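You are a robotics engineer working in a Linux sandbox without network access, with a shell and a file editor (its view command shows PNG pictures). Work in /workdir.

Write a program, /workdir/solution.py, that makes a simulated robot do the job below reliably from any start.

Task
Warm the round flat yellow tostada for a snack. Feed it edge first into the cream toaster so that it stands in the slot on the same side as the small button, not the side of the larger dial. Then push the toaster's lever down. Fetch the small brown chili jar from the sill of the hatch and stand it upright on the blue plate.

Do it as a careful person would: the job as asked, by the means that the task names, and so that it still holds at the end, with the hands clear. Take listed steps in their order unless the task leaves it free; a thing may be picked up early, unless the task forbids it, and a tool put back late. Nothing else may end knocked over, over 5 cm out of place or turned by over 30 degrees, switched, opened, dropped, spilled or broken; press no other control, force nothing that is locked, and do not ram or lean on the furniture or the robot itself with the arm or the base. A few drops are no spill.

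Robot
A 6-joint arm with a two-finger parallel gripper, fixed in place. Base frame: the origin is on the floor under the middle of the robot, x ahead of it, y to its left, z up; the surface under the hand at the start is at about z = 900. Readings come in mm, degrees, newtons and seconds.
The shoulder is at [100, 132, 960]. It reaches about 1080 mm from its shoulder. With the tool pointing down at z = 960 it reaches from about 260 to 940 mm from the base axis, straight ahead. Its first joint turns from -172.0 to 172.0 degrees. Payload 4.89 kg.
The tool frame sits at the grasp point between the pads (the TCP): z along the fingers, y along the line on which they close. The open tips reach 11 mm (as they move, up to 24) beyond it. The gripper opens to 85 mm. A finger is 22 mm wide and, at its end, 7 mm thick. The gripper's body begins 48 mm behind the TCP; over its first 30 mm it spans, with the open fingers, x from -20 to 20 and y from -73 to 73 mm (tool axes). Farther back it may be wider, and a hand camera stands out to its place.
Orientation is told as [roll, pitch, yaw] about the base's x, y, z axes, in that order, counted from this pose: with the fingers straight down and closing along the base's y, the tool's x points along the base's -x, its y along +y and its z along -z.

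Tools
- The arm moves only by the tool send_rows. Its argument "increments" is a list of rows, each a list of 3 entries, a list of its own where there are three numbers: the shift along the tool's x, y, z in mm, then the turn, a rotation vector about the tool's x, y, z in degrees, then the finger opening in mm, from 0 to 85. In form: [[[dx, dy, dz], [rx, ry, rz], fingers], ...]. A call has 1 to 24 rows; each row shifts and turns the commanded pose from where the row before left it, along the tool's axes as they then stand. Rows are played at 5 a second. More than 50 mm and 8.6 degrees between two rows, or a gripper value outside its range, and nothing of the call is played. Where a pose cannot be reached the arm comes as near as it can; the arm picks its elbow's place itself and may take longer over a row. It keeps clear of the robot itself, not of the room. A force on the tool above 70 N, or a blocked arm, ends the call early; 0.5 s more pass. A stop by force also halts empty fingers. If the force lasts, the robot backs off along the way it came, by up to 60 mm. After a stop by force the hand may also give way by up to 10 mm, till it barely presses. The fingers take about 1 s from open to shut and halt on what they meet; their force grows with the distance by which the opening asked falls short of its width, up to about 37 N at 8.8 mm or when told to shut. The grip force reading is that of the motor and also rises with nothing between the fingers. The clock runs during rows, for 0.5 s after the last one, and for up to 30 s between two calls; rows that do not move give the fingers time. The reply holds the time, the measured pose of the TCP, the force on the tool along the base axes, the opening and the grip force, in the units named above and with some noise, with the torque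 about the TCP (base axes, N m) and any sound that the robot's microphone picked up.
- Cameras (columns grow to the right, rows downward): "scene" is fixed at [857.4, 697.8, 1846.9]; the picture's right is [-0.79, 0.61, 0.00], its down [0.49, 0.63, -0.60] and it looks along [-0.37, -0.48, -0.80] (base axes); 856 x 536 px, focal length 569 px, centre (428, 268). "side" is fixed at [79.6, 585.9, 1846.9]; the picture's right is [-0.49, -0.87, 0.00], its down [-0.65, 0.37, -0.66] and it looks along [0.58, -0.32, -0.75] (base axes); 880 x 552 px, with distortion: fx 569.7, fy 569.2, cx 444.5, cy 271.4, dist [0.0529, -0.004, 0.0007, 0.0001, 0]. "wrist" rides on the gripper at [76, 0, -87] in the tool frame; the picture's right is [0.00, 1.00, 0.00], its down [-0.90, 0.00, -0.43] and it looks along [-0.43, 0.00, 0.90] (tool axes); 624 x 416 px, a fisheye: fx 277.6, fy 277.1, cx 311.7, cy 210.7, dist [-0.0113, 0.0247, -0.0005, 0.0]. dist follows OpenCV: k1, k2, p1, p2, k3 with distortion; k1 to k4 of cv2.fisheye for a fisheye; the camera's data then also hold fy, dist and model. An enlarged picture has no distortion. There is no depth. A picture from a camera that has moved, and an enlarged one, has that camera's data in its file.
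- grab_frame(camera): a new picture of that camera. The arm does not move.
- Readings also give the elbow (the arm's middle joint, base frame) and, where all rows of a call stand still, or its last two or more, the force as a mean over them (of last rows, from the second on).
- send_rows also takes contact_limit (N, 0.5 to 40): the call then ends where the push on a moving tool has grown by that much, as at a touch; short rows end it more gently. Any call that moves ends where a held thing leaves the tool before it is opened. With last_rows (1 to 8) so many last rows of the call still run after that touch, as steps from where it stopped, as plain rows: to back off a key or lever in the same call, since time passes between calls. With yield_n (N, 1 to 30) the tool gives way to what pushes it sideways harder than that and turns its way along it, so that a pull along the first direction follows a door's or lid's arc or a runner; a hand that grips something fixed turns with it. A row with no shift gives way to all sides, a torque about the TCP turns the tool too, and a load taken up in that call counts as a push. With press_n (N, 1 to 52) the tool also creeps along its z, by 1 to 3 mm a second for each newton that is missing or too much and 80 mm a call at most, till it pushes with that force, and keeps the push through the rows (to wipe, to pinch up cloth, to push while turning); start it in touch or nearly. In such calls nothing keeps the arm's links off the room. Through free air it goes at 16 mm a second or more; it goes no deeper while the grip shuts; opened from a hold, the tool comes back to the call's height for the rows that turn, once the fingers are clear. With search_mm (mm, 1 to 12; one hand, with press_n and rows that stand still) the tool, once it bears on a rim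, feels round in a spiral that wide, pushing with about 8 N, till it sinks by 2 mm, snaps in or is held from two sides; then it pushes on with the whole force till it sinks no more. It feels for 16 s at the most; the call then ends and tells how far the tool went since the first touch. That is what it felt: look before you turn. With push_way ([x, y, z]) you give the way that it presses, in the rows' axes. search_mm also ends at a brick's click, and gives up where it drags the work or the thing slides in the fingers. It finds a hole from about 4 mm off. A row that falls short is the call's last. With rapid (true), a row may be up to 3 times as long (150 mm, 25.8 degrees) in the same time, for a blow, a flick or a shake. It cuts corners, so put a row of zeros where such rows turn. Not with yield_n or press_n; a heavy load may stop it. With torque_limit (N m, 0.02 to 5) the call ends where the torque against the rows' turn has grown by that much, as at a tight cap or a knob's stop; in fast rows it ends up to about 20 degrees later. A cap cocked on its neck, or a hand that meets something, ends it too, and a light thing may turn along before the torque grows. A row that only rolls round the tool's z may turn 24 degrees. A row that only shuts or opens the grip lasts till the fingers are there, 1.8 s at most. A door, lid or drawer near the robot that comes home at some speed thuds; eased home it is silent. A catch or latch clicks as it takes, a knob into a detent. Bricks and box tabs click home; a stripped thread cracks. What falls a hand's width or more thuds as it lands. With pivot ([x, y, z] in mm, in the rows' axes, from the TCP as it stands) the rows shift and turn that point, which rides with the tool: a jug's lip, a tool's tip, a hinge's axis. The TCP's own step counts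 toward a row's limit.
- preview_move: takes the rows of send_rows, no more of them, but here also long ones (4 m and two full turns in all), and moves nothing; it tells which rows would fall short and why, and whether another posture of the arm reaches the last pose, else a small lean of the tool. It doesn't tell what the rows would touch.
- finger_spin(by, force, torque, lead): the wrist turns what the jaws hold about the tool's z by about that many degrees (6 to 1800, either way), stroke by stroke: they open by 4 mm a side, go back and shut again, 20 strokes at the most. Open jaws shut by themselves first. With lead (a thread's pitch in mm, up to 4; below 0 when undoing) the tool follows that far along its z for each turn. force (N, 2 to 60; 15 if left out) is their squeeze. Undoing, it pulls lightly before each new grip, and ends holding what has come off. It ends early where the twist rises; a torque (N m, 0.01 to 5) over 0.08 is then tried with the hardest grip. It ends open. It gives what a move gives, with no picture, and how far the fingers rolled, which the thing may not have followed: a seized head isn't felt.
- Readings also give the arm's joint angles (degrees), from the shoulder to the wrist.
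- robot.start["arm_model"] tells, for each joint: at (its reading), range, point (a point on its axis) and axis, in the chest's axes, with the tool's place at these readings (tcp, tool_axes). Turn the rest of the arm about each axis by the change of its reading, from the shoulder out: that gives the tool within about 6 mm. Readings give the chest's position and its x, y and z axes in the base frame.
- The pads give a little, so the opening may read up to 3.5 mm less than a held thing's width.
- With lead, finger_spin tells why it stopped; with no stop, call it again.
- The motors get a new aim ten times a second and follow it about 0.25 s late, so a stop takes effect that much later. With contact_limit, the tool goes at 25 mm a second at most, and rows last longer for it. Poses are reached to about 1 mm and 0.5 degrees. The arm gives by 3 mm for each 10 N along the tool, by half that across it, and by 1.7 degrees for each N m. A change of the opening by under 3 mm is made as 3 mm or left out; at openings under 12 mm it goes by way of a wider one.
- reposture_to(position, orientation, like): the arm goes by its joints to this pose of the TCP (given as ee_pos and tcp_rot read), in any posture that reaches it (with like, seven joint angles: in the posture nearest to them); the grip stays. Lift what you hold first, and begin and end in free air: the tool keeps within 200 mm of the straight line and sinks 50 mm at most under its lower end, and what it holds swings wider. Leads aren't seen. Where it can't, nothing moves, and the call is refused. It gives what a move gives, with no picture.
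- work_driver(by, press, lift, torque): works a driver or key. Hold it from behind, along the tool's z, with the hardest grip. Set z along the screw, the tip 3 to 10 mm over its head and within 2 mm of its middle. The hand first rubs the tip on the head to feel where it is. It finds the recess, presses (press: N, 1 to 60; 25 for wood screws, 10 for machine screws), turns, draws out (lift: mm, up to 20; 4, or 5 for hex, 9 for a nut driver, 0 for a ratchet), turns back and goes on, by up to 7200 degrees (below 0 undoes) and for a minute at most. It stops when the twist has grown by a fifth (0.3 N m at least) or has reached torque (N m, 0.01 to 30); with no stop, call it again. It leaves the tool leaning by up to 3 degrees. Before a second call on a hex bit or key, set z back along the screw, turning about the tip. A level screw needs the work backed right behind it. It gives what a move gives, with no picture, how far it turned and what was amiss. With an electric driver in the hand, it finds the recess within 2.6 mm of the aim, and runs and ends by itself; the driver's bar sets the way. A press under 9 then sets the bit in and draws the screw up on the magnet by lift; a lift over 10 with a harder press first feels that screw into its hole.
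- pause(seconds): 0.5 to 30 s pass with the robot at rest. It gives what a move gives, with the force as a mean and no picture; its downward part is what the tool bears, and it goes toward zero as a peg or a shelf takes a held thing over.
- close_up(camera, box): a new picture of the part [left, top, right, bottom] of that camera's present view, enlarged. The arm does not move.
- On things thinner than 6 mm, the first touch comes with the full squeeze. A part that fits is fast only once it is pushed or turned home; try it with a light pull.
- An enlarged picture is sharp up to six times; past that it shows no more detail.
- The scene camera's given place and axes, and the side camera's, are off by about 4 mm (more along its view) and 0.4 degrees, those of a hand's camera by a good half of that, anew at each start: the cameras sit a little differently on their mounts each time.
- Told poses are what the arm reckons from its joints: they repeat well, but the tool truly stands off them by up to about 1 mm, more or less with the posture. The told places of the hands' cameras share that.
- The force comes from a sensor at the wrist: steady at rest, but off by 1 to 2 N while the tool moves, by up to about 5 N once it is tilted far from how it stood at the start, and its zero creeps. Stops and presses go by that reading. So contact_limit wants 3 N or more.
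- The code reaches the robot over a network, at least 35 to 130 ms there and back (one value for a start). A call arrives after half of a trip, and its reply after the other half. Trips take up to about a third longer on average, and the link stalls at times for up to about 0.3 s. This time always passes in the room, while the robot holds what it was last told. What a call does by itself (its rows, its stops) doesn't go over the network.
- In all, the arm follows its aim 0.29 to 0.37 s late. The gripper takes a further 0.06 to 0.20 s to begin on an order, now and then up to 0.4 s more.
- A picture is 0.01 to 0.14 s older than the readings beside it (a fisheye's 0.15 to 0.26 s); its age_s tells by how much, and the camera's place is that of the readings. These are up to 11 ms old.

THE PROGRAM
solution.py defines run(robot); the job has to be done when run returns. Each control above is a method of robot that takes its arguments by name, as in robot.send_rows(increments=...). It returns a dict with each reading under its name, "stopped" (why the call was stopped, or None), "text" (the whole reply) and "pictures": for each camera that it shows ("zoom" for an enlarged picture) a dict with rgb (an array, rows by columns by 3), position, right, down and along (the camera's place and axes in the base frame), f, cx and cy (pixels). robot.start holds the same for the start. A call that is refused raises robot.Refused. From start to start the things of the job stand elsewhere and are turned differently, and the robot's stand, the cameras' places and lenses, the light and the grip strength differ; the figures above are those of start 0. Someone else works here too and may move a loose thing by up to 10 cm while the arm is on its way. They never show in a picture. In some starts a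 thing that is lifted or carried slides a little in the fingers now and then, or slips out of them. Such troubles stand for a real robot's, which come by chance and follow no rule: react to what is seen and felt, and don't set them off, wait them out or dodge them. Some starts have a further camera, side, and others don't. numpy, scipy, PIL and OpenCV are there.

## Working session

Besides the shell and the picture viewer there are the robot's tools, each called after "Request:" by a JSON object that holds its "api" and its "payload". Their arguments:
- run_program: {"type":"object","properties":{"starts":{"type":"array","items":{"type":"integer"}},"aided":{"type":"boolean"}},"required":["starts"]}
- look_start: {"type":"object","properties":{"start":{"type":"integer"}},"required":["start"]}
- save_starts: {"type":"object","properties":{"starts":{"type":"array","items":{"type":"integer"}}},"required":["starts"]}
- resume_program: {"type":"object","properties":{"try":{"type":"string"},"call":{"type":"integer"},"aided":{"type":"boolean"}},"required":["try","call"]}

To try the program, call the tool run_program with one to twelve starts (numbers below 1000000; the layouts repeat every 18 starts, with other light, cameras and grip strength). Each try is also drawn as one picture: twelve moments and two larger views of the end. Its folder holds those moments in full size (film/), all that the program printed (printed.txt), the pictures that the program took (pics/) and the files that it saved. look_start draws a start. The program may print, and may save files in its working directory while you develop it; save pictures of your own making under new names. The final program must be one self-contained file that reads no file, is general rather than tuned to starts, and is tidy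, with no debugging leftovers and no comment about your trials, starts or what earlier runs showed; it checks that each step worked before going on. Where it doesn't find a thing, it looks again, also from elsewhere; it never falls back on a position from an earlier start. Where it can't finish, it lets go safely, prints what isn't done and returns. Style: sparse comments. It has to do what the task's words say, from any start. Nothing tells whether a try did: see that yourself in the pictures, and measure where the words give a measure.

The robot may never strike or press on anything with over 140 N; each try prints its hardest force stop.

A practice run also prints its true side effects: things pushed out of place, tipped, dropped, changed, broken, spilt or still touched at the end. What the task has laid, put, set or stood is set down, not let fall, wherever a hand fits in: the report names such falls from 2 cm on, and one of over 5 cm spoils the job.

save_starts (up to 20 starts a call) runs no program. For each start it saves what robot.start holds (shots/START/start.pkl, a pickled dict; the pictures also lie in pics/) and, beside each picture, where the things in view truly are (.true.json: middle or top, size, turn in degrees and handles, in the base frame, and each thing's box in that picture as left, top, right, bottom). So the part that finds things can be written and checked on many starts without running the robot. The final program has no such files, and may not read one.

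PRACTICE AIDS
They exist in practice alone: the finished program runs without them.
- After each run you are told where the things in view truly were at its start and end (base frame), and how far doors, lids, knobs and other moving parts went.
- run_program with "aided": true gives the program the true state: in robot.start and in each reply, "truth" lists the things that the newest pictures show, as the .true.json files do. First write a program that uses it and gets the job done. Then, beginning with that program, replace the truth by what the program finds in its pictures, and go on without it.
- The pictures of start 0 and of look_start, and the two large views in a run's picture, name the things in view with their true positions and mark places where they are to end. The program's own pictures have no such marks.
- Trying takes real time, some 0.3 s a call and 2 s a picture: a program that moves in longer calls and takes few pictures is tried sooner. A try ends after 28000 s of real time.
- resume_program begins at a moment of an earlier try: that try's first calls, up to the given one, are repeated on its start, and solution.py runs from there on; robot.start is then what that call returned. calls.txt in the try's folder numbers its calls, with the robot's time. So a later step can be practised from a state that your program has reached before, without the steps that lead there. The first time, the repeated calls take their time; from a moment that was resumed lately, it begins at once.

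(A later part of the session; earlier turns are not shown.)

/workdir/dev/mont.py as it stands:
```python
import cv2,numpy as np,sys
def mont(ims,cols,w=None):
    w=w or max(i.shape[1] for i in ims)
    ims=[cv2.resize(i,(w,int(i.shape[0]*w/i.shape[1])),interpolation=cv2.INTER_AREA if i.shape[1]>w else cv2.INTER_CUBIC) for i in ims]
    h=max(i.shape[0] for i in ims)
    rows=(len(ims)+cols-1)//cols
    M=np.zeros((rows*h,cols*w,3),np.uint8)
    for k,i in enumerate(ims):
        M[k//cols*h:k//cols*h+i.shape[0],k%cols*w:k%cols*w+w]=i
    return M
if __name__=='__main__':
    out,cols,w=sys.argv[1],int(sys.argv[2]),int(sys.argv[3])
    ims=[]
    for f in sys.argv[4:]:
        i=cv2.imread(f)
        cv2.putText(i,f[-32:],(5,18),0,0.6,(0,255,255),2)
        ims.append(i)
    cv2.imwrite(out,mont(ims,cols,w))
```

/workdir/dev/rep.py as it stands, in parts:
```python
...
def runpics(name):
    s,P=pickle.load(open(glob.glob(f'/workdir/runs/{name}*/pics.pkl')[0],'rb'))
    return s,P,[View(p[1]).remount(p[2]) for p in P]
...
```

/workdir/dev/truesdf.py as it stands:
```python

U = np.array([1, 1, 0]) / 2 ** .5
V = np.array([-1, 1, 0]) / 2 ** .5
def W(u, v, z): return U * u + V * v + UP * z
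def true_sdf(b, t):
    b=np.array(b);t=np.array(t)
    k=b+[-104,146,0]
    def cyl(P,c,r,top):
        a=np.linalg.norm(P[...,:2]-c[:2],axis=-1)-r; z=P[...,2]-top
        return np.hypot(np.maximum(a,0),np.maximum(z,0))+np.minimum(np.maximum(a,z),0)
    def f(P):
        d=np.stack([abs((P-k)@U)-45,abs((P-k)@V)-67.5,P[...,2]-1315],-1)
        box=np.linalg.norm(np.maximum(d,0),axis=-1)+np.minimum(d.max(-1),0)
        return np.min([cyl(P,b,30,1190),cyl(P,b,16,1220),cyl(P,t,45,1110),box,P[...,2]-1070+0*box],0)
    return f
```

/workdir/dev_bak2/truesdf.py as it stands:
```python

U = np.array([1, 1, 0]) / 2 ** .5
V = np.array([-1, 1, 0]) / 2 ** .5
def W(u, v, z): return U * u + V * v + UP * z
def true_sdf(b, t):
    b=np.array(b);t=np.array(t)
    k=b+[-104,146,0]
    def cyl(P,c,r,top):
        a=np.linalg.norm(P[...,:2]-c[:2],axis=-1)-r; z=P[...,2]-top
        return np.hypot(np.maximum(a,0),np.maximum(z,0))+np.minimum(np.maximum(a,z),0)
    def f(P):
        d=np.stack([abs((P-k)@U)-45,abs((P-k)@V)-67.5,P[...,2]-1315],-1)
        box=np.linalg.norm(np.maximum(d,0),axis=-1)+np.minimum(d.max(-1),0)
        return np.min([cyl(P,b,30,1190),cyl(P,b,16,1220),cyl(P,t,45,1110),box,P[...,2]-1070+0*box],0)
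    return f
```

```bash
cd /workdir && cat dev/head.py dev/geom.py dev/aim.py dev/motion.py dev/reach.py dev/dbg.py
```

```text
"""Toasts the tostada and stands the chili jar on the blue plate. Millimetres, degrees and newtons; base frame."""
import contextlib
import copy
import functools
import itertools

import cv2
import numpy as np
from scipy import ndimage, optimize, spatial
from scipy.spatial.transform import Rotation

AHEAD, LEFT, UP = np.eye(3)
TOOL_DOWN = np.diag([-1.0, 1.0, -1.0])
CAM_AT = np.array([76.0, 0, -87])
CAM_AXES = np.array([[0, 1, 0], [-0.9018, 0, -0.4321], [-0.4321, 0, 0.9018]])

COUNTER, WORKTOP_THICKNESS = 900.0, 35.0
TOSTADA_RADIUS, TOSTADA_THICKNESS = 58.0, 5.0
PLATE_RADIUS, PLATE_HEIGHT, PLATE_FLOOR = 110.0, 24.0, 5.0
JAR_RADIUS, JAR_HEIGHT, CAP_HEIGHT = 23.0, 75.0, 17.0
TOASTER_HEIGHT, TOASTER_FACE, COVER = 190.0, 133.0, (91.0, 52.0)
SLOT_OFFSET, SLOT_DEPTH = 28.0, 70.0
LEVER_OUT, LEVER_DROP, LEVER_TRAVEL = 149.0, 27.0, 76.0
JAR_OPENING, BOTTLE_OPENING, SMALL_SHIFT = 68.0, 64.0, 42.0
NO_LOAD = np.zeros((0, 4))


class Failed(Exception):
    pass


def unit(v):
    v = np.asarray(v, float)
    return v / np.linalg.norm(v, axis=-1, keepdims=True)


def turn(axis, degrees):
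    return Rotation.from_rotvec(unit(axis) * np.radians(degrees)).as_matrix()


def frame(z, x_hint):
    z = unit(z)
    y = unit(np.cross(z, x_hint))
    return np.column_stack([np.cross(y, z), y, z])


def angle_between(A, B):
    return np.degrees(np.arccos(np.clip((np.trace(A.T @ B) - 1) / 2, -1, 1)))


def at_height(p, z):
    return np.array([p[0], p[1], z], float)


def leaning(heading, degrees):
    """Straight down, tipped toward a level heading."""
    return np.sin(np.radians(degrees)) * heading - np.cos(np.radians(degrees)) * UP


class View:
    def __init__(self, picture):
        self.rgb = np.asarray(picture["rgb"])
        self.pos = np.array(picture["position"], float)
        self.axes = unit([picture["right"], picture["down"], picture["along"]])
        self.f = np.array([picture["f"], picture.get("fy") or picture["f"]], float)
        self.c = np.array([picture["cx"], picture["cy"]], float)
        self.model = picture.get("model")
        self.dist = np.array(picture["dist"], float) if self.model else None

    def remount(self, mount):
        self.pos = self.pos + mount[:3] @ self.axes
        self.axes = Rotation.from_rotvec(mount[3:], degrees=True).as_matrix().T @ self.axes
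        return self

    def project(self, points):
        p = (np.asarray(points, float) - self.pos) @ self.axes.T
        x, y, z = p[..., 0], p[..., 1], p[..., 2]
        if self.model == "fisheye":
            r = np.maximum(np.hypot(x, y), 1e-9)
            t = np.arctan2(r, z)
            s = t * np.polyval([*self.dist[::-1], 1], t * t) / r
            x, y = x * s, y * s
        else:
            z = np.maximum(z, 1e-3)
            x, y = x / z, y / z
            if self.model:
                k1, k2, p1, p2, k3 = self.dist
                r2 = np.minimum(x * x + y * y, 2.0)
                s = np.polyval([k3, k2, k1, 1], r2)
                x, y = (x * s + 2 * p1 * x * y + p2 * (r2 + 2 * x * x),
                        y * s + p1 * (r2 + 2 * y * y) + 2 * p2 * x * y)
        return np.stack([x, y], -1) * self.f + self.c

    def rays(self, pixels):
        m = (np.asarray(pixels, float) - self.c) / self.f
        if self.model == "fisheye":
            r = np.maximum(np.linalg.norm(m, axis=-1, keepdims=True), 1e-9)
            t = r.copy()
            for _ in range(10):
                t = r / np.polyval([*self.dist[::-1], 1], t * t)
            d = np.concatenate([m / r * np.sin(t), np.cos(t)], -1)
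        else:
            if self.model:
                m = cv2.undistortPoints(m.reshape(-1, 1, 2), np.eye(3), self.dist).reshape(m.shape)
            d = unit(np.concatenate([m, np.ones_like(m[..., :1])], -1))
        return d @ self.axes

    def on_level(self, pixels, z):
        d = self.rays(pixels)
        return self.pos + d * ((z - self.pos[2]) / np.minimum(d[..., 2:], -1e-3))

    def sample(self, points, image=None):
        px = self.project(points).astype(np.float32)
        return cv2.remap(self.rgb if image is None else image, px[..., 0], px[..., 1], cv2.INTER_LINEAR)


class Kinematics:
    def __init__(self, start):
        m = start["arm_model"]
        real = [i for i, a in enumerate(m["axis"]) if any(a)]
        chest = np.array(start["chest position"], float)
        self.real = real
        self.q0 = np.array(m["at"], float)[real]
        self.limits = np.array(m["range"], float)[real]
        self.points = np.array(m["point"], float)[real] + chest
        self.axes = unit(np.array(m["axis"], float)[real])
        self.tcp = np.array(m["tcp"], float) + chest
        self.tool = Rotation.from_matrix(np.array(m["tool_axes"], float).T).as_matrix()
        side = self.axes[1]
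        flat = self.points - np.outer((self.points - self.points[0]) @ side, side)
        self.base = self.points[0]
        self.upper = np.linalg.norm(flat[2] - flat[1])
        self.fore = np.linalg.norm(flat[3] - flat[2])
        self.offset = (self.points[4] - self.base) @ side
        self.link = (self.points[4] - self.tcp) @ self.axes[4]
        self.hand = (self.tcp - self.points[4]) @ self.axes[5]
        self.zero = np.zeros(6)
        self.zero = self.q0 - self.inverse(self.tcp, self.tool, -1e9)

    def forward(self, q):
        R, t, joints = np.eye(3), np.zeros(3), []
        for point, axis, angle in zip(self.points, self.axes, q - self.q0):
            joints.append(R @ point + t)
            step = turn(axis, angle)
            t = t + R @ (point - step @ point)
            R = R @ step
        return R @ self.tcp + t, R @ self.tool, np.array(joints)

    def inverse(self, p, R, margin=4.0):
        z = R[:, 2]
        w = p - self.hand * z - self.base
        rho = np.hypot(w[0], w[1])
        if rho < self.offset + 20:
            return None
        q1 = np.arctan2(w[1], w[0]) - np.arcsin(self.offset / rho)
        out = np.array([np.cos(q1), np.sin(q1), 0])
        side = np.array([-out[1], out[0], 0])
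        n = unit(np.cross(side, z))
        w = w + self.link * n
        r, h = w @ out, w[2]
        c = (r * r + h * h - self.upper ** 2 - self.fore ** 2) / (2 * self.upper * self.fore)
        if abs(c) >= 1:
            return None
        q3 = np.arccos(c)
        q2 = np.arctan2(r, h) - np.arctan2(self.fore * np.sin(q3), self.upper + self.fore * c)
        q4 = q2 + q3 + np.arctan2(-n[2], -n @ out)
        q5 = np.arccos(z @ side)
        q6 = np.arctan2(-n @ R[:, 1], n @ R[:, 0])
        q = np.degrees([q1, q2, q3, q4, q5, q6]) + self.zero
        middle = self.limits.mean(1)
        q = (q - middle + 180) % 360 - 180 + middle
        if np.any(q < self.limits[:, 0] + margin) or np.any(q > self.limits[:, 1] - margin):
            return None
        return q


def aim(eye, target, down_hint):
    """The tool pose that puts the hand camera at eye, looking at target."""
    along = unit(np.asarray(target, float) - eye)
    right = unit(np.cross(down_hint, along))
    R = np.column_stack([right, np.cross(along, right), along]) @ CAM_AXES
    return eye - R @ CAM_AT, R


class Arm:
    def __init__(self, robot):
        self.robot = robot
        self.kin = Kinematics(robot.start)
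        self.opening = 85.0
        self.note(robot.start)

    def note(self, reply):
        self.reply = reply
        self.p = np.array(reply["ee_pos"], float)
        self.R = Rotation.from_euler("xyz", reply["tcp_rot"], degrees=True).as_matrix() @ TOOL_DOWN
        self.q = np.array(reply["joint angles"], float)[self.kin.real]
        self.force = np.array(reply["force"], float)
        self.gap = float(reply["finger_gap"])
        return reply

    def play(self, poses, **options):
        p, R, rows = self.p, self.R, []
        for p1, R1 in poses:
            spin = Rotation.from_matrix(R.T @ R1).as_rotvec(degrees=True)
            rows.append([(R.T @ (p1 - p)).tolist(), spin.tolist(), self.opening])
            p, R = p1, R1
        return not self.note(self.robot.send_rows(increments=rows, **options))["stopped"]

    def follow(self, path, pace=42.0, **options):
        """Runs along path(0..1) with gentle ends, at up to pace mm a row. False if stopped."""
        shares = np.linspace(0, 1, 41)
        poses = [path(t) for t in shares]
        steps = [max(np.linalg.norm(b[0] - a[0]), 5.5 * angle_between(a[1], b[1]), 1e-3)
                 for a, b in zip(poses, poses[1:])]
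        length = np.cumsum([0] + steps)
        parts = int(length[-1] / pace / 21) + 1
        count = int(length[-1] / pace / parts) + 3
        speeds = np.minimum(np.minimum(np.arange(1, count + 1), np.arange(count, 0, -1)), 3)
        for part in range(parts):
            marks = (part + np.cumsum(speeds) / speeds.sum()) / parts * length[-1]
            if not self.play([path(t) for t in np.interp(marks, length, shares)], **options):
                return False
        return True

    def line(self, p, R=None, pace=42.0, **options):
        p0, R0 = self.p, self.R
        spin = Rotation.from_matrix((R0 if R is None else R) @ R0.T).as_rotvec()
        return self.follow(lambda t: (p0 + (p - p0) * t, Rotation.from_rotvec(spin * t).as_matrix() @ R0),
                           pace, **options)

    def swing(self, q, pace=42.0, **options):
        q0 = self.q
        return self.follow(lambda t: self.kin.forward(q0 + (q - q0) * t)[:2], pace, **options)

    def settle(self, p, R):
        for _ in range(3):
            if np.linalg.norm(p - self.p) < 0.7 and angle_between(R, self.R) < 0.4:
                break
            self.line(p, R, pace=10)

    def rest(self, rows=2):
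        self.play([(self.p, self.R)] * rows)

    def fingers(self, opening):
        self.opening = float(opening)
        self.rest(1)


def fingertip(opening):
    return np.interp(opening, [0, 30, 44, 58, 72, 85], [23.5, 23.3, 22, 19.5, 16, 11])


def rod(a, b, radius):
    count = int(np.linalg.norm(np.subtract(a, b)) / radius * 1.3) + 2
    return np.column_stack([np.linspace(a, b, count), np.full(count, radius)])


@functools.cache
def hand_balls(opening):
    """The hand as balls (x, y, z, radius) in the tool frame."""
    tip, half = fingertip(opening), opening / 2
    rods = [rod((0, 0, -70), (0, 0, -90), 22), rod((0, 0, -120), (0, 0, -275), 41),
            rod((40, 0, -120), (81, 0, -100), 22), [[-42, 0, -102, 26]]]
    for s in (1, -1):
        rods += [rod((x, s * (half + 3.7), tip - 3.7), (x, s * (half + 3.7), tip - 12), 4.2) for x in (-7.5, 7.5)]
        rods += [rod((x, s * (half + 7), tip - 13), (x, s * (half + 8), tip - 40), 7.5) for x in (-4.5, 4.5)]
        rods += [rod((x, s * (half + 26), tip - 50), (x, s * 63, -82), 7.5) for x in (-7, 7)]
        rods.append(rod((0, s * (half + 8), tip - 50), (0, s * 26, -80), 19))
    return np.vstack(rods)


def arm_balls(kin, q, tool_balls):
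    p, R, joints = kin.forward(q)
    across = unit(joints[4] - joints[3])
    elbow = joints[2] - across * ((joints[2] - joints[3]) @ across)
    links = np.vstack([np.linspace(elbow, joints[3], 9), np.linspace(joints[3], joints[4], 4)])
    return np.vstack([np.column_stack([p + tool_balls[:, :3] @ R.T, tool_balls[:, 3]]),
                      np.column_stack([links, np.full(len(links), 52)])])


def raised(q, degrees):
    """The posture swung up at the shoulder, which works even with the arm stretched out."""
    return q - [0, degrees, 0, 0, 0, 0]


def spare(distance, balls):
    return (distance(balls[..., :3]) - balls[..., 3]).min(-1)


def box(centre, axis, half):
    def distance(points):
        outside = abs((points - centre) @ np.column_stack([axis, np.cross(UP, axis), UP])) - half
        return np.linalg.norm(np.maximum(outside, 0), axis=-1) + np.minimum(outside.max(-1), 0)
    return distance


class Surroundings:
    """What stands around the jar: the nearest bottle, which can be moved, and a height map of the rest."""
    CELL, CELLS, LAYERS = 4.0, 160, 95

    def __init__(self, cloud, jar):
        self.level = jar.rests_on[2]
        self.corner = at_height(jar.cap - self.CELL * (self.CELLS - 1) / 2, self.level - 20)
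        self.layers = self.corner[2] + self.CELL * np.arange(self.LAYERS)
        own = (jar.beside(cloud) < 13) & (cloud[:, 2] < jar.cap[2] + 30)
        near = abs(cloud - jar.cap)[:, :2].max(1) < self.CELL * (self.CELLS / 2 - 1)
        cloud = cloud[near & ~own & (abs(cloud[:, 2] - self.level - 150) < 165)]
        cloud = cloud[spatial.cKDTree(cloud).query(cloud, [12])[0][:, 0] < 7]
        heights = np.zeros((self.CELLS, self.CELLS))
        np.maximum.at(heights, self.cells(cloud), cloud[:, 2])
        heights = ndimage.median_filter(heights, 3)
        flat = ndimage.binary_opening(abs(heights - self.level) < 12, iterations=2)
        if flat.sum() < 200:
            raise Failed("no surface is seen under the jar")
        self.surface = cv2.fillConvexPoly(np.zeros(flat.shape, np.uint8), cv2.convexHull(np.argwhere(flat)[:, ::-1]), 1)
        # The surface is mapped a little low: fingertips may come close to it.
        bare = self.surface * (self.level - 15)
        self.heights = np.where(heights > self.level + 25, heights, bare)
        self.bottle = min(self.slim_tops(cloud, jar), key=lambda top: np.linalg.norm(top - jar.cap), default=None)
        if self.bottle is not None:
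            rings = np.hypot(*np.indices(flat.shape) - np.reshape(self.cells(self.bottle), (2, 1, 1))).round()
            profile = [np.percentile(self.heights[rings == ring], 70) if ring < 11 else 0 for ring in range(40)]
            self.bottle_field = self.signed_distances(np.array(profile))
            self.heights = np.where(rings < 12, bare, self.heights)
        self.field = self.signed_distances(self.heights)

    def cells(self, points):
        return tuple(np.clip(np.round((points - self.corner)[..., :2] / self.CELL), 0, self.CELLS - 1).astype(int).T)

    def slim_tops(self, cloud, jar):
        labels, count = ndimage.label(self.heights > self.level + 90)
        for label in range(1, count + 1):
            points = cloud[(labels[self.cells(cloud)] == label) & (cloud[:, 2] > self.level + 75)]
            if len(points) < 200:
                continue
            crown = points[points[:, 2] > np.percentile(points[:, 2], 95) - 12]
            top = at_height(np.percentile(crown, [8, 92], axis=0).mean(0), np.median(crown[:, 2]))
            spread = np.percentile(np.linalg.norm((points - top)[:, :2], axis=1), 95)
            if spread < 40 and np.linalg.norm((top - jar.cap)[:2]) < 260 and top[2] < self.level + 220:
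                yield top

    def signed_distances(self, heights):
        filled = self.layers <= heights[..., None]
        return (ndimage.distance_transform_edt(~filled) - ndimage.distance_transform_edt(filled)) * self.CELL

    def to_rest(self, points):
        cells = np.moveaxis(points - self.corner, -1, 0) / self.CELL
        return ndimage.map_coordinates(self.field, cells, order=1, cval=200)

    def to_bottle(self, points):
        if self.bottle is None:
            return np.full(points.shape[:-1], 200.0)
        cells = np.array([np.linalg.norm((points - self.bottle)[..., :2], axis=-1), points[..., 2] - self.corner[2]]) / self.CELL
        return ndimage.map_coordinates(self.bottle_field, cells, order=1, cval=200)

    def distance(self, points):
        return np.minimum(self.to_rest(points), self.to_bottle(points))

    def bottle_shifts(self, jar):
        """Short straight moves that keep the bottle on the sill and off its neighbours."""
        free = ndimage.distance_transform_edt(self.heights <= self.level) * self.CELL
        borne = ndimage.distance_transform_edt(np.pad(self.surface, 1))[1:-1, 1:-1] * self.CELL
        for length, bearing in itertools.product((38, 70, 100, 140), range(0, 360, 15)):
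            shift = length * turn(UP, bearing) @ AHEAD
            way = np.linspace(self.bottle, self.bottle + shift, 15)
            gaps = np.minimum(free[self.cells(way)], jar.beside(way))
            if borne[self.cells(way[-1])] >= 32 and gaps.min() >= min(gaps[0] - 1, 40):
                yield shift


def upright_pinches(kin, top, bite, steepest):
    """Level pinches of a standing cylinder that cover so much of its top: pose and handicap."""
    outward = unit(at_height(top - kin.base, 0))
    for lean, bearing, flip, depth in itertools.product(range(0, steepest + 1, 5), range(-90, 91, 6), (1, -1), (0, 8)):
        heading = turn(UP, bearing) @ outward
        R = frame(leaning(heading, lean), flip * (heading + UP))
        covered = min(9 / max(abs(R[2, 0]), 0.1), (19 - depth) / -R[2, 2])
        yield top - (bite - covered) * UP - depth * R[:, 2], R, 0.08 * lean + 0.2 * depth + 6 * (R[:, 1] @ outward) ** 2


def lying_pinches(jar):
    """Pinches across a jar on its side. Those that lean toward its foot can stand it up at once."""
    for pitch, roll, flip, depth in itertools.product(range(-60, 61, 5), range(-25, 26, 5), (1, -1), (3, 6, 9, 12, 15)):
        R = frame(turn(jar.axis, roll) @ leaning(-jar.axis, pitch), flip * jar.axis)
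        at_once = pitch >= (20 if flip > 0 else 35)
        yield jar.middle + 4 * jar.axis - depth * R[:, 2], R, 0.1 * abs(roll) + 0.5 * depth + 6 * (not at_once)


class Pinches:
    """Those pinches that are in reach and stay above a floor, with the space that the arm sweeps on the way."""

    def __init__(self, kin, poses, opening, floor):
        postures, sweeps, handicaps = [], [], []
        for p, R, handicap in poses:
            q = kin.inverse(p, R)
            if q is None or q[2] < 10 or abs(q[4] - 90) > 65:
                continue
            balls = arm_balls(kin, q, hand_balls(opening))
            shut = hand_balls(opening - 24)
            if min(np.min(balls[:, 2] - balls[:, 3]), np.min(p[2] + shut[:, :3] @ R[2] - shut[:, 3])) < floor:
                continue
            swept = Rotation.from_rotvec(np.outer([0, 2, 5, 9], turn(UP, q[0]) @ -LEFT), degrees=True).as_matrix()
            centres = kin.base + (balls[:, :3] - kin.base) @ swept.swapaxes(1, 2)
            postures.append(q)
            sweeps.append(np.column_stack([centres.reshape(-1, 3), np.tile(balls[:, 3], 4)]))
            handicaps.append(handicap + 0.3 * max(22 - q[2], 0) + abs(q[5]) / 200)
        if not postures:
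            raise Failed("it is out of reach")
        self.postures, self.balls, self.handicaps = np.array(postures), np.array(sweeps, np.float32), np.array(handicaps)

    def best(self, room):
        k = np.argmax(np.minimum(room, 22) - self.handicaps)
        return self.postures[k], room[k]


import pickle, time
U = np.array([1, 1, 0]) / 2 ** .5
V = np.array([-1, 1, 0]) / 2 ** .5
TR = {}; LOG = []; PICS = []; STACK = []
def uv(d): return "(%.1f %.1f %.1f)" % (d @ U, d @ V, d[2])
def tc(n): return np.array(TR[n]["centre"]) if n in TR else np.full(3, np.nan)
_note = Arm.note
def note(self, reply):
    for t in reply.get("truth") or []: TR[t["name"]] = t
    r = _note(self, reply)
    LOG.append("  %s t=%.1f p=%s F=%s gap=%.1f/%.0f %s | %s %s %s" % (STACK[-1:], reply["time_s"], self.p, self.force, self.gap, reply["gripper_force"], (reply["stopped"] or "")[:60],
        *["%s/%s" % (tc(n), TR.get(n, {}).get("tilt")) for n in ("dry tostada", "chili jar", "vinegar bottle")]))
    global HELD
    n = min(("dry tostada", "chili jar", "vinegar bottle"), key=lambda n: np.nan_to_num(np.linalg.norm(tc(n) - self.p), nan=1e9))
    if self.opening == 0 and self.gap > 2.5 and np.linalg.norm(tc(n) - self.p) < 90:
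        o = self.R.T @ (tc(n) - self.p)
        if HELD is None: HELD = [o, reply["time_s"], self.p]
        elif np.linalg.norm(o - HELD[0]) > 5:
            print("[%s slid %s +%.0fs dz%.0f]" % (n[-5:], (o - HELD[0]).round(), reply["time_s"] - HELD[1], self.p[2] - HELD[2][2]), end=" "); HELD[0] = o
    else: HELD = None
    return r
HELD = None
Arm.note = note
_look = Job.look
def look(self):
    self.arm.rest(1)
    r = self.robot.grab_frame(camera="wrist")
    for t in r.get("truth") or []: TR[t["name"]] = t
    PICS.append((list(STACK), r["pictures"]["wrist"], self.mount, self.arm.p, self.arm.R, dict(TR)))
    return View(r["pictures"]["wrist"]).remount(self.mount)
Job.look = look
def lev(): return np.array(TR["toaster lever"]["handles"][0]) if "toaster lever" in TR else np.full(3, np.nan)
SAY = {
 "look_round": lambda j, r: str(j.mount.round(1)),
 "study_toaster": lambda j, r: "%s %.1f side %d" % (uv(j.toaster.lever - lev()), np.degrees(np.arctan2(*j.toaster.axis[1::-1])), j.toaster.slot_side),
 "study_edge": lambda j, r: "%.1f %.1f" % ((j.edge[0] - lev()) @ U, np.degrees(np.arctan2(*j.edge[1][1::-1]))),
 "slide_to_edge": lambda j, r: "%s u=%.0f" % (uv(j.tostada - tc("dry tostada")), (tc("dry tostada") - lev()) @ U),
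 "pick_tostada": lambda j, r: "%s" % ((j.arm.R.T @ (tc("dry tostada") - j.arm.p) - j.in_hand).round()),
 "feed_tostada": lambda j, r: uv(tc("dry tostada") - lev()),
 "survey": lambda j, r: uv(j.jar.middle - tc("chili jar")) + ("" if j.jar.upright else " lying %s" % j.jar.axis.round(2)),
 "move_bottle": lambda j, r: str(j.shifted().round()),
 "make_room": lambda j, r: "room %.0f" % (spare(j.around.distance, arm_balls(j.kin, j.jar_grasp, hand_balls(68)))),
 "push_lever": lambda j, r: "", "pick_jar": lambda j, r: "%.1f" % j.arm.gap,
 "place_jar": lambda j, r: uv(tc("chili jar") - tc("lunch plate")), "tidy_up": lambda j, r: "",
}
def wrap(name):
    f = getattr(Job, name)
    def g(self, *a, **k):
        STACK.append(name)
        try:
            r = f(self, *a, **k)
            s = "%s@%.0f %s" % (name, self.arm.reply["time_s"], SAY[name](self, r) if TR or name in ("look_round", "make_room") else "")
            LOG.append(s)
            if VERBOSE or name in ("move_bottle", "make_room", "push_lever", "place_jar"): print(s, end="; ")
            return r
        except Failed as e:
            s = "!%s@%.0f %s" % (name, self.arm.reply["time_s"], e); LOG.append(s); (not getattr(e, "told", 0)) and print(s[:70], end="; "); e.told = 1; raise
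        finally:
            STACK.pop()
    setattr(Job, name, g)
for n in SAY: wrap(n)
_run = run
VERBOSE = False
def run(robot):
    try: _run(robot)
    finally:
        open("log.txt", "w").write("\n".join(LOG)); pickle.dump((robot.start, PICS), open("pics.pkl", "wb"))
```

```bash
cd /workdir && cat dev/see.py dev/depth.py dev/calib.py dev/rep.py dev/lg.sh dev/mkres.sh dev/ed.py; ls runs/016_start50 runs/016_start50/pics | head -80
```

```text
def tones(rgb):
    return np.log(np.asarray(rgb, np.float32) + 10)


def brightness(rgb):
    return tones(rgb).mean(-1)


def yellowness(rgb):
    t = tones(rgb)
    return 1.4 * t[..., 0] - t[..., 2]


def blueness(rgb):
    t = tones(rgb)
    return t[..., 2] - t[..., 0]


def redness(rgb):
    t = tones(rgb)
    return t[..., 0] - t[..., 1] - np.maximum(t[..., 1] - t[..., 2], 0)


def grid(origin, a, b, a_values, b_values):
    return origin + a_values[:, None, None] * a + b_values[None, :, None] * b


def level_grid(centre, half, step):
    values = np.arange(-half, half + step / 2, step)
    return grid(centre, AHEAD, LEFT, values, values)


def summits(score, count, spacing):
    peaks = np.argwhere((score == ndimage.maximum_filter(score, spacing)) & (score > 0))
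    return sorted(map(tuple, peaks), key=lambda p: -score[p])[:count]


def fit_rim(view, centre, radius, tint, least):
    angles = np.radians(np.arange(0, 360, 4))
    spokes = np.column_stack([np.cos(angles), np.sin(angles), 0 * angles])
    for slack in (14, 6):
        radii = radius + np.arange(-slack, slack, 0.5)
        profile = tint(view.sample(centre + spokes[:, None] * radii[:, None]))
        fall = -ndimage.gaussian_filter1d(profile, 2.5, axis=1, order=1, mode="nearest")
        rim = (centre + spokes * radii[fall.argmax(1), None])[fall.max(1) > 0.012, :2]
        if len(rim) < least * len(angles):
            return None
        fit = optimize.least_squares(lambda x: np.linalg.norm(rim - x[:2], axis=1) - x[2],
                                     [*centre[:2], radius], loss="cauchy", f_scale=1.0)
        centre = at_height(fit.x, centre[2])
    share = np.sum(abs(fit.fun) < 1 + radius / 70) / len(angles)
    return (share, centre) if share > least and abs(fit.x[2] / radius - 1) < 0.06 else None


def find_disc(view, near, half, radius, tint, least=0.55):
    """The middle of a level disc of that tint, of whose rim at least the given share shows."""
    step = radius / 14
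    points = level_grid(near, half + 1.4 * radius, step)
    shade = np.clip(tint(view.sample(points)), *np.percentile(tint(view.rgb), [50, 100]))
    r = np.hypot(*np.mgrid[-19:20, -19:20]) / 14
    inside, around = r < 0.93, (r > 1.07) & (r < 1.35)
    score = cv2.filter2D(shade.astype(np.float32), -1, inside / inside.sum() - around / around.sum())
    score[np.linalg.norm(points - near, axis=-1) > half] = 0
    fits = [fit_rim(view, points[p], radius, tint, least) for p in summits(score - 0.08, 6, 15)]
    fits = [f for f in fits if f]
    return max(fits, key=lambda f: f[0])[1] if fits else None


def spot_toaster(view, near, half):
    step = 5.0
    values = np.arange(-half, half, step)
    best = (0.0, None, None)
    for yaw in range(0, 180, 5):
        axis = turn(UP, yaw) @ AHEAD
        points = grid(near, axis, np.cross(UP, axis), values, values)
        light = brightness(view.sample(points))

        def patch(length, width, along, across):
            mean = cv2.blur(light, (round(width / step), round(length / step)))
            return np.roll(mean, (-round(along / step), -round(across / step)), (0, 1))

        shell = [patch(55, 5, a, s * (COVER[1] + 9)) for s in (1, -1) for a in (-55, 0, 55)]
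        shell += [patch(5, 65, s * (COVER[0] + 12), 0) for s in (1, -1)]
        slots = [patch(45, 15, a, s * SLOT_OFFSET) for s in (1, -1) for a in (-45, 0, 45)]
        score = (np.min(shell, 0) + np.mean(shell, 0) - np.max(slots, 0) - np.mean(slots, 0)) / 2
        k = np.unravel_index(score.argmax(), score.shape)
        if score[k] > best[0]:
            best = (score[k], points[k], axis)
    return best


def fit_cover(view, centre, axis):
    """Fits the outline of the toaster's metal cover and of its two slots."""
    side = np.cross(UP, axis)
    tone = view.sample(grid(centre, axis, side, np.arange(-140.0, 141), np.arange(-100.0, 101)), tones(view.rgb))
    along, across = np.linspace(-75, 75, 30), np.linspace(-45, 45, 30)
    long_lines = np.array([(a, s * b) for s in (1, -1) for b in (COVER[1], SLOT_OFFSET + 13, SLOT_OFFSET - 13) for a in along])
    short_lines = np.array([(s * a, b) for s in (1, -1) for a in (COVER[0], COVER[0] - 9) for b in across])
    shell = np.array([(a, s * (COVER[1] + 6)) for s in (1, -1) for a in along] + [(s * (COVER[0] + 7), b) for s in (1, -1) for b in across])

    def mismatch(x, slopes):
        def mean(image, points):
            return ndimage.map_coordinates(image, (points @ turn(UP, x[2])[:2, :2].T + x[:2] + [140, 100]).T, order=1).mean()
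        return mean(np.maximum(*slopes), shell) - mean(slopes[0], short_lines) / 2 - mean(slopes[1], long_lines)

    x = None
    for blur in (2.5, 1.2):
        slopes = [np.tanh(4 * blur * np.linalg.norm(ndimage.gaussian_filter(tone, (blur, blur, 0), order), axis=2))
                  for order in ((1, 0, 0), (0, 1, 0))]
        if x is None:
            x = min(itertools.product(range(-24, 25, 4), range(-18, 19, 3), range(-8, 9, 2)), key=lambda x: mismatch(np.array(x), slopes))
        fit = optimize.minimize(mismatch, x, (slopes,), "Nelder-Mead", options=dict(initial_simplex=x + blur * np.eye(4, 3), xatol=0.1, fatol=1e-3))
        x = fit.x
    return -fit.fun, centre + x[0] * axis + x[1] * side, turn(UP, x[2]) @ axis


def mark_radius(view, toaster, sign):
    """The radius of the dark control low on one half of the toaster's face."""
    points = grid(at_height(toaster.at(-TOASTER_FACE, 0, 0), COUNTER), UP, sign * toaster.side,
                  np.arange(0.0, 100), np.arange(-60.0, 61))
    light = tones(view.sample(points))[..., 0]
    return ndimage.distance_transform_edt(light < np.percentile(light, 60) - 0.7)[22:60, 75:110].max()


def lever_is_down(view, toaster):
    def light(drop):
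        points = grid(toaster.lever - (drop + 5) * UP, toaster.axis, toaster.side, np.arange(-4.0, 5), np.r_[-13.0:-5, 6.0:14])
        return np.median(brightness(view.sample(points)))
    return light(LEVER_TRAVEL) < min(light(0), light(LEVER_TRAVEL / 2)) - 0.15


def in_slot(view, toaster):
    """Whether a yellow streak runs along the chosen slot and none along the other."""
    def streak(side):
        points = grid(toaster.at(0, side * SLOT_OFFSET, 12), toaster.axis, toaster.side, np.arange(-40.0, 41, 2), np.arange(-20.0, 21))
        return np.median(ndimage.uniform_filter(-blueness(view.sample(points)), (5, 2)).max(1))
    return streak(toaster.slot_side) - streak(-toaster.slot_side) > 0.22


def slid_across(view, centre, R):
    """How far the held tostada lies off centre along the tool's x, by where its rim ends in the picture."""
    xs = np.arange(15.0, 100)
    yellow = -blueness(view.sample(grid(centre, R[:, 0], R[:, 1], xs, np.arange(-8.0, 9))))
    streak = ndimage.uniform_filter(yellow, 3)[:, 6:11].max(1) - yellow[:, [0, 1, -2, -1]].mean(1)
    return np.clip(xs[np.cumsum(streak - np.median(streak[:20]) / 2).argmax()] - TOSTADA_RADIUS, -25, 25)


def find_edge(view, near, inward, span):
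    offsets = np.arange(-span, span, 1.0)
    best = None
    for yaw in np.arange(-30, 30.1, 0.5):
        normal = turn(UP, yaw) @ inward
        points = grid(near, normal, np.cross(UP, normal), offsets, np.arange(-170, 171, 4.0))
        rgb = view.sample(points)
        rise = ndimage.gaussian_filter1d(tones(rgb)[..., 0], 1.5, axis=0, order=1)
        rise[ndimage.minimum_filter1d(rgb.max(-1), 9, axis=0) == 0] = 0
        score = np.median(rise, axis=1)
        if best is None or score.max() > best[0]:
            best = (score.max(), near + offsets[score.argmax()] * normal, normal)
    score, point, normal = best
    outside = (point - view.pos) @ normal
    if score < 0.08 or outside < 5:
        return None
    return point + normal * outside * WORKTOP_THICKNESS / (view.pos[2] - point[2]), normal


class Jar:
    """The middle of the jar's cap, and its axis from the foot to the cap."""

    def __init__(self, cap, axis=UP):
        self.cap, self.axis, self.upright = cap, axis, axis[2] > 0.5
        self.top = cap + CAP_HEIGHT / 2 * axis
        self.foot = self.top - JAR_HEIGHT * axis
        self.middle = (self.top + self.foot) / 2
        self.rests_on = self.foot if self.upright else self.middle - JAR_RADIUS * UP

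    def cap_rims(self, scale=1.0):
        across = frame(self.axis, np.ones(3))[:, 0]
        ring = JAR_RADIUS * Rotation.from_rotvec(np.outer(range(0, 360, 10), self.axis), degrees=True).apply(across)
        return self.cap + scale * np.array([ring + s * CAP_HEIGHT / 2 * self.axis for s in (1, -1)])

    def beside(self, points):
        spine = np.linspace(self.cap, self.foot + 10 * self.axis, 5)
        return spatial.distance.cdist(points[:, :2], spine[:, :2]).min(1) - JAR_RADIUS


def outline(pixels):
    """Middle and mean radius of the convex hull."""
    m = cv2.moments(cv2.convexHull(np.float32(pixels).reshape(-1, 2)))
    return np.array([m["m10"], m["m01"]]) / m["m00"], np.sqrt(m["m00"] / np.pi)


def red_spots(view):
    red = redness(cv2.GaussianBlur(view.rgb, (0, 0), 0.7)) > 0.35
    for contour in cv2.findContours(red.astype(np.uint8), cv2.RETR_EXTERNAL, cv2.CHAIN_APPROX_NONE)[0]:
        if cv2.contourArea(contour) > max(30, 0.25 * np.ptp(contour, axis=0).max() ** 2):
            pixel, radius = outline(contour)
            yield pixel, radius + 0.3


def brown_share(view, jar):
    sideways = unit(np.cross(jar.axis, jar.cap - view.pos))
    t = tones(view.sample(grid(jar.foot, jar.axis, sideways, np.arange(4.0, 48, 3), np.arange(-15.0, 16, 3))))
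    warm, warmer = t[..., 0] - t[..., 1], t[..., 1] - t[..., 2]
    return np.mean((warm > 0.12) & (warm < 0.7) & (warmer > 0.05) & (warmer < 0.7))


def crossing(origins, rays):
    across = np.eye(3) - rays[:, :, None] * rays[:, None]
    return np.linalg.solve(across.sum(0), np.einsum("nij,nj->i", across, origins))


def find_cap(views, within):
    """The middle of the jar's cap: where most views agree on a red patch of its size, best above a brown body."""
    spots = [(k, view.pos, view.rays(pixel), radius / view.f[0])
             for k, view in enumerate(views) for pixel, radius in red_spots(view)]
    if len(spots) < 2:
        return None
    owners, origins, rays, sizes = map(np.array, zip(*spots))
    best = (0, None)
    for pair in map(list, itertools.combinations(range(len(spots)), 2)):
        if owners[pair[0]] == owners[pair[1]] or abs(rays[pair[0]] @ rays[pair[1]]) > np.cos(np.radians(8)):
            continue
        point = crossing(origins[pair], rays[pair])
        distance = np.sum((point - origins) * rays, 1)
        miss = np.linalg.norm(origins + distance[:, None] * rays - point, axis=1)
        agree = (miss < 2 + distance / 60) & (abs(sizes * distance / JAR_RADIUS - 0.92) < 0.28)
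        if agree[pair].all() and within(point):
            point = crossing(origins[agree], rays[agree])
            score = agree.sum() + 3 * np.mean([brown_share(views[k], Jar(point)) for k in owners[agree]])
            best = max(best, (score, point), key=lambda b: b[0])
    return best[1]


def pose_jar(views, cloud, cap):
    """Upright or on its side, by how far the surface lies under the cap."""
    heights = cloud[np.linalg.norm((cloud - cap)[:, :2], axis=1) < 110, 2]
    low, high = (heights[abs(heights - level) < 12] for level in (Jar(cap).foot[2], cap[2] - JAR_RADIUS - 3))
    if 4 * len(low) >= len(high):
        return Jar(cap)
    lying = [Jar(at_height(cap, np.median(high) + JAR_RADIUS), turn(UP, yaw) @ AHEAD) for yaw in range(0, 360, 5)]
    fits = [np.mean([brown_share(view, jar) + 2 * np.mean(redness(view.sample(jar.cap_rims(0.9))) > 0.35) for view in views])
            for jar in lying]
    return lying[ndimage.gaussian_filter1d(fits, 2, mode="wrap").argmax()]


def jar_near(view, jar, within):
    """The jar in one close picture, if it is within that distance of its place and at the same height."""
    found = []
    for pixel, radius in red_spots(view):
        ray, distance = view.rays(pixel), JAR_RADIUS * view.f[0] / radius
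        for _ in range(3):
            cap = view.pos + distance * ray
            model_pixel, model_radius = outline(view.project(Jar(cap, jar.axis).cap_rims()))
            ray, distance = view.rays(view.project(cap) + pixel - model_pixel), distance * model_radius / radius
        short = jar.cap[2] - view.pos[2] - distance * ray[2]
        if abs(short) < 7 + 0.07 * distance * abs(ray[2]):
            distance += short * ray[2] / (ray[2] ** 2 + (80 / distance) ** 2)
            found.append(at_height(view.pos + distance * ray, jar.cap[2]))
    cap = min(found, key=lambda cap: np.linalg.norm(cap - jar.cap), default=np.inf)
    return Jar(cap, jar.axis) if np.linalg.norm(cap - jar.cap) < within else None


def depth_maps(views, hidden):
    """Semi-global plane sweep: a point map for each view, on a shared pinhole grid."""
    K = np.array([[170.0, 0, 200], [0, 170.0, 150], [0, 0, 1]])
    cols, rows = np.meshgrid(np.arange(400), np.arange(230))
    rays = np.dstack([cols, rows, np.ones_like(cols)]) @ np.linalg.inv(K).T
    textures = []
    for view in views:
        points = view.pos + rays @ view.axes
        tone = view.sample(points, tones(cv2.GaussianBlur(view.rgb.astype(np.float32), (0, 0), 1.0)))
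        grey = tone.mean(2)
        slope = np.dstack([cv2.Sobel(grey, -1, 1, 0), cv2.Sobel(grey, -1, 0, 1)])
        texture = np.dstack([slope / (np.linalg.norm(slope, axis=2, keepdims=True) + 0.25),
                             tone[..., 0] - tone[..., 2], 0.7 * grey])
        texture[view.sample(points, (~hidden).astype(np.float32)) < 1] = np.nan
        textures.append(texture)
    nearness = np.linspace(1e-5, 1 / 140, 128)
    maps = []
    for view, own in zip(views, textures):
        cost = np.empty((*cols.shape, len(nearness)), np.float32)
        for k, near in enumerate(nearness):
            each = []
            for other, texture in zip(views, textures):
                if other is not view:
                    plane = other.axes @ view.axes.T + np.outer(other.axes @ (view.pos - other.pos), [0, 0, near])
                    seen = cv2.warpPerspective(texture, K @ plane @ np.linalg.inv(K), cols.shape[::-1],
                                               flags=cv2.INTER_LINEAR | cv2.WARP_INVERSE_MAP, borderValue=[np.nan] * 4)
                    each.append(cv2.blur(np.fmin(cv2.transform(cv2.absdiff(seen, own), np.ones((1, 4))), 0.9), (3, 3)))
            cost[..., k] = np.sort(each, 0)[:3].mean(0)
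        total = np.zeros_like(cost)
        for way, axes in itertools.product((1, -1), [(0, 1, 2), (1, 0, 2)]):
            run = 0 * cost.transpose(axes)[0]
            for line, total_line in zip(cost.transpose(axes)[::way], total.transpose(axes)[::way]):
                run = line + np.minimum(np.minimum(run, ndimage.minimum_filter1d(run, 3) + 0.08), 1.0)
                run -= run.min(1, keepdims=True)
                total_line += run
        depth = 1 / nearness[total.argmin(-1)]
        depth[np.isnan(own[..., 0])] = np.nan
        maps.append(depth.astype(np.float32))
    return K, rays, maps


def point_cloud(views, hidden):
    K, rays, maps = depth_maps(views, hidden)
    cloud = []
    for view, depth in zip(views, maps):
        points = view.pos + rays @ view.axes * depth[..., None]
        votes = 0
        for other, other_depth in zip(views, maps):
            p = ((points - other.pos) @ other.axes.T @ K.T).astype(np.float32)
            seen = cv2.remap(other_depth, p[..., 0] / p[..., 2], p[..., 1] / p[..., 2], cv2.INTER_NEAREST)
            votes = votes + (abs(seen - p[..., 2]) < 9)
        cloud.append(points[votes >= 3])
    return np.vstack(cloud)


def hand_mask(view, opening):
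    """Pixels of the hand camera that show the fingers or lie outside the lens."""
    rays = view.rays(np.dstack(np.meshgrid(*map(np.arange, view.rgb.shape[1::-1])))) @ view.axes.T
    hidden = rays[..., 2] < np.cos(np.radians(60))
    for *centre, radius in hand_balls(opening):
        c = CAM_AXES @ (centre - CAM_AT)
        if c[2] > 30:
            hidden |= rays @ unit(c) > np.cos(np.arcsin(min((radius + 4) / np.linalg.norm(c), 1)))
    return hidden


def fit_mount_shift(views, twist):
    """Where the hand camera sits, from the outline of the open pads against the changing background."""
    light = ndimage.gaussian_filter(brightness(np.max([view.rgb for view in views], 0)), 0.7)
    lens = copy.copy(views[0])
    lens.pos, lens.axes = CAM_AT, CAM_AXES
    lens.remount(np.r_[0, 0, 0, twist])
    edges = [((10, 43.1, 11), (-10, 43.1, 11), -LEFT), ((-11, 43.1, 9), (-11, 43.1, -22), -LEFT),
             ((11, 44.5, 11), (11, 49.5, 11), UP), ((11, 50.6, 10), (11, 50.6, 3), LEFT)]
    outside, inside = (np.vstack([(np.linspace(a, b, 10) + offset * out) * [1, s, 1] for a, b, out in edges for s in (1, -1)])
                       for offset in (0.7, -0.7))
    best = np.zeros(3)
    for span in (9, 1.5, 0.4):
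        shifts = best + np.array(list(itertools.product(np.linspace(-span, span, 19), repeat=3)))
        a, b = (lens.sample(points - (shifts @ CAM_AXES)[:, None], light) for points in (outside, inside))
        best = shifts[np.tanh(2 * (a - b)).mean(1).argmax()]
    return best


def fit_mount(views):
    """How the hand camera really sits on the hand (shift, turn), from features seen in several views."""
    sift = cv2.SIFT_create(1500, contrastThreshold=0.015)
    features = []
    for view in views:
        spots, marks = sift.detectAndCompute(cv2.cvtColor(view.rgb, cv2.COLOR_RGB2GRAY), None)
        features.append((view, view.rays([s.pt for s in spots]) @ view.axes.T, marks))
    pairs = []
    for (v, rays_v, marks_v), (w, rays_w, marks_w) in itertools.combinations(features, 2):
        matches = [m for m, n in cv2.BFMatcher().knnMatch(marks_v, marks_w, 2) if m.distance < 0.75 * n.distance]
        a, b = rays_v[[m.queryIdx for m in matches]], rays_w[[m.trainIdx for m in matches]]
        moved = np.linalg.norm(a - b, axis=1) > 0.02
        pairs.append((v, w, a[moved], b[moved]))

    def misses(twist, shift):
        R = Rotation.from_rotvec(twist, degrees=True).as_matrix()
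        parts = []
        for v, w, a, b in pairs:
            base = unit(w.pos + shift @ w.axes - v.pos - shift @ v.axes)
            a, b = a @ R.T @ v.axes, b @ R.T @ w.axes
            parts.append(v.f[0] * np.cross(a, b) @ base / np.sqrt(np.sum(np.cross(a, base) ** 2 + np.cross(b, base) ** 2, 1)))
        return np.concatenate(parts)

    twist = np.zeros(3)
    good = abs(misses(twist, np.zeros(3))) < 6
    for scale in (1.5, 0.4, 0.4):
        shift = fit_mount_shift(views, twist)
        twist = optimize.least_squares(lambda x: np.r_[misses(x, shift)[good], x], twist, loss="cauchy", f_scale=scale).x
    return np.r_[shift, twist]
import sys,pickle,glob,time
sys.path.insert(0,'/workdir'); sys.path.insert(0,'/workdir/dev')
from final import *
from mont import mont
exec(open('/workdir/dev/truesdf.py').read())
def runpics(name):
    s,P=pickle.load(open(glob.glob(f'/workdir/runs/{name}*/pics.pkl')[0],'rb'))
    return s,P,[View(p[1]).remount(p[2]) for p in P]
def hpic(h,lo=1050,hi=1330):
    return cv2.applyColorMap(np.clip((h-lo)/(hi-lo)*255,0,255).astype(np.uint8),cv2.COLORMAP_TURBO)
# usage: lg.sh run from to
awk -v a=$2 -v b=$3 '{ if (match($0,/t=[0-9.]+/)) {t=substr($0,RSTART+2,RLENGTH-2)+0; if (t>=a&&t<=b) print} else if (t>=a&&t<=b) print }' /workdir/runs/$1*/log.txt | sed -e 's/  */ /g' -e "s/\['//;s/'\]//" -e 's/\[ /[/g' -e 's/\. / /g' -e 's/\.\]/]/g' | awk -F'|' -v k=${4:-2} '{ if (NF>1) {split($2,x,"] *"); n=split($2,y,"["); print substr($1,1,120) "[" y[k+1]} else print }'
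cd /workdir; bash build.sh dbg; sed "s/SRC/$1/" dev/resume.py >> solution.py
def sub(path, a, b, count=1):
    s=open(path).read()
    assert a in s, (path, a)
    open(path,'w').write(s.replace(a,b,count))
def between(path, a, b, new):
    s=open(path).read()
    i=s.index(a); j=s.index(b,i) if b else len(s)
    open(path,'w').write(s[:i]+new+s[j:])
J,S,RE,H,D,C,M,G=['/workdir/dev/%s.py'%n for n in ('job','see','reach','head','dbg','calib','motion','geom')]
runs/016_start50:
calls.txt
film
film.png
log.txt
pics
pics.pkl
printed.txt
solution.py

runs/016_start50/pics:
000_scene.json
000_scene.png
000_side.json
000_side.png
000_wrist.json
000_wrist.png
003_wrist.json
003_wrist.png
007_wrist.json
007_wrist.png
011_wrist.json
011_wrist.png
014_wrist.json
014_wrist.png
018_wrist.json
018_wrist.png
021_wrist.json
021_wrist.png
025_wrist.json
025_wrist.png
028_wrist.json
028_wrist.png
032_wrist.json
032_wrist.png
035_wrist.json
035_wrist.png
039_wrist.json
039_wrist.png
046_wrist.json
046_wrist.png
066_wrist.json
066_wrist.png
076_wrist.json
076_wrist.png
077_scene.json
077_scene.png
078_side.json
078_side.png
082_wrist.json
082_wrist.png
085_wrist.json
085_wrist.png
089_wrist.json
089_wrist.png
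092_wrist.json
092_wrist.png
095_wrist.json
095_wrist.png
105_wrist.json
105_wrist.png
118_wrist.json
118_wrist.png
122_wrist.json
122_wrist.png
127_wrist.json
127_wrist.png
140_wrist.json
140_wrist.png
143_wrist.json
143_wrist.png
146_wrist.json
146_wrist.png
150_wrist.json
150_wrist.png
153_wrist.json
153_wrist.png
156_wrist.json
156_wrist.png
162_wrist.json
```

```bash
cd /workdir && cat > /tmp/a.py <<'E'
exec(open('/workdir/dev/rep.py').read())
s,P,W=runpics('016_start50')
idx=[i for i,p in enumerate(P) if 'push_lever' in p[0]]
print(idx)
ims=[]
for i in idx:
    tr=P[i][5]
    print(tr.get('toaster lever'))
    ims.append(W[i].rgb)
cv2.imwrite('/tmp/a.png',cv2.cvtColor(np.hstack(ims),cv2.COLOR_RGB2BGR))
E
python3 /tmp/a.py; cat runs/016_start50/printed.txt; sed -n 95,135p runs/016_start50/calls.txt | cut -c1-200
```

```text
[19, 20]
{'name': 'toaster lever', 'centre': [849.0, -42.0, 951.0], 'handles': [[765.0, -126.0, 988.0]], 'moves': 'slides', 'axis': [0.0, 0.0, -1.0], 'now': 75.4, 'shut_open': [0.0, 76.0]}
{'name': 'toaster lever', 'centre': [849.0, -42.0, 951.0], 'handles': [[765.0, -126.0, 988.0]], 'moves': 'slides', 'axis': [0.0, 0.0, -1.0], 'now': 75.4, 'shut_open': [0.0, 76.0]}
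[stada slid [12.  0. 10.] +8s dz320] [stada slid [3. 1. 5.] +19s dz275] make_room@116 room 18; !push_lever@142 the lever did not stay down; push_lever@162 ; make_room@168 room 19; [i jar slid [4. 0. 4.] +3s dz69] [i jar slid [5. 0. 4.] +5s dz182] !place_jar@190 stopped in row 11: the held thing left the tool; the co; !survey@214 the jar is not seen from above; !survey@299 the jar is not seen; !survey@382 the jar is not seen; !survey@464 the jar is not seen; !survey@547 the jar is not seen; !survey@629 the jar is not seen; Not done: the jar is not on the plate (the jar is not seen).
95 159.9 s send_rows
96 161.2 s send_rows
97 162.1 s send_rows
98 162.2 s grab_frame
99 167.4 s send_rows
100 168.3 s send_rows
101 168.4 s grab_frame
102 174.1 s send_rows
103 176.0 s send_rows
104 176.8 s send_rows
105 176.9 s grab_frame
106 180.2 s send_rows
107 182.3 s send_rows
108 185.1 s send_rows
109 187.2 s send_rows
110 190.2 s send_rows
111 191.5 s send_rows
112 193.8 s send_rows
113 197.4 s send_rows
114 201.1 s send_rows
115 202.0 s send_rows
116 202.1 s grab_frame
117 203.8 s send_rows
118 204.6 s send_rows
119 204.7 s grab_frame
120 206.2 s send_rows
121 207.0 s send_rows
122 207.1 s grab_frame
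123 208.6 s send_rows
124 209.5 s send_rows
125 209.5 s grab_frame
126 211.0 s send_rows
127 211.9 s send_rows
128 211.9 s grab_frame
129 213.4 s send_rows
130 214.3 s send_rows
131 214.4 s grab_frame
132 215.7 s send_rows
133 219.5 s send_rows
134 223.4 s send_rows
135 224.3 s send_rows
```

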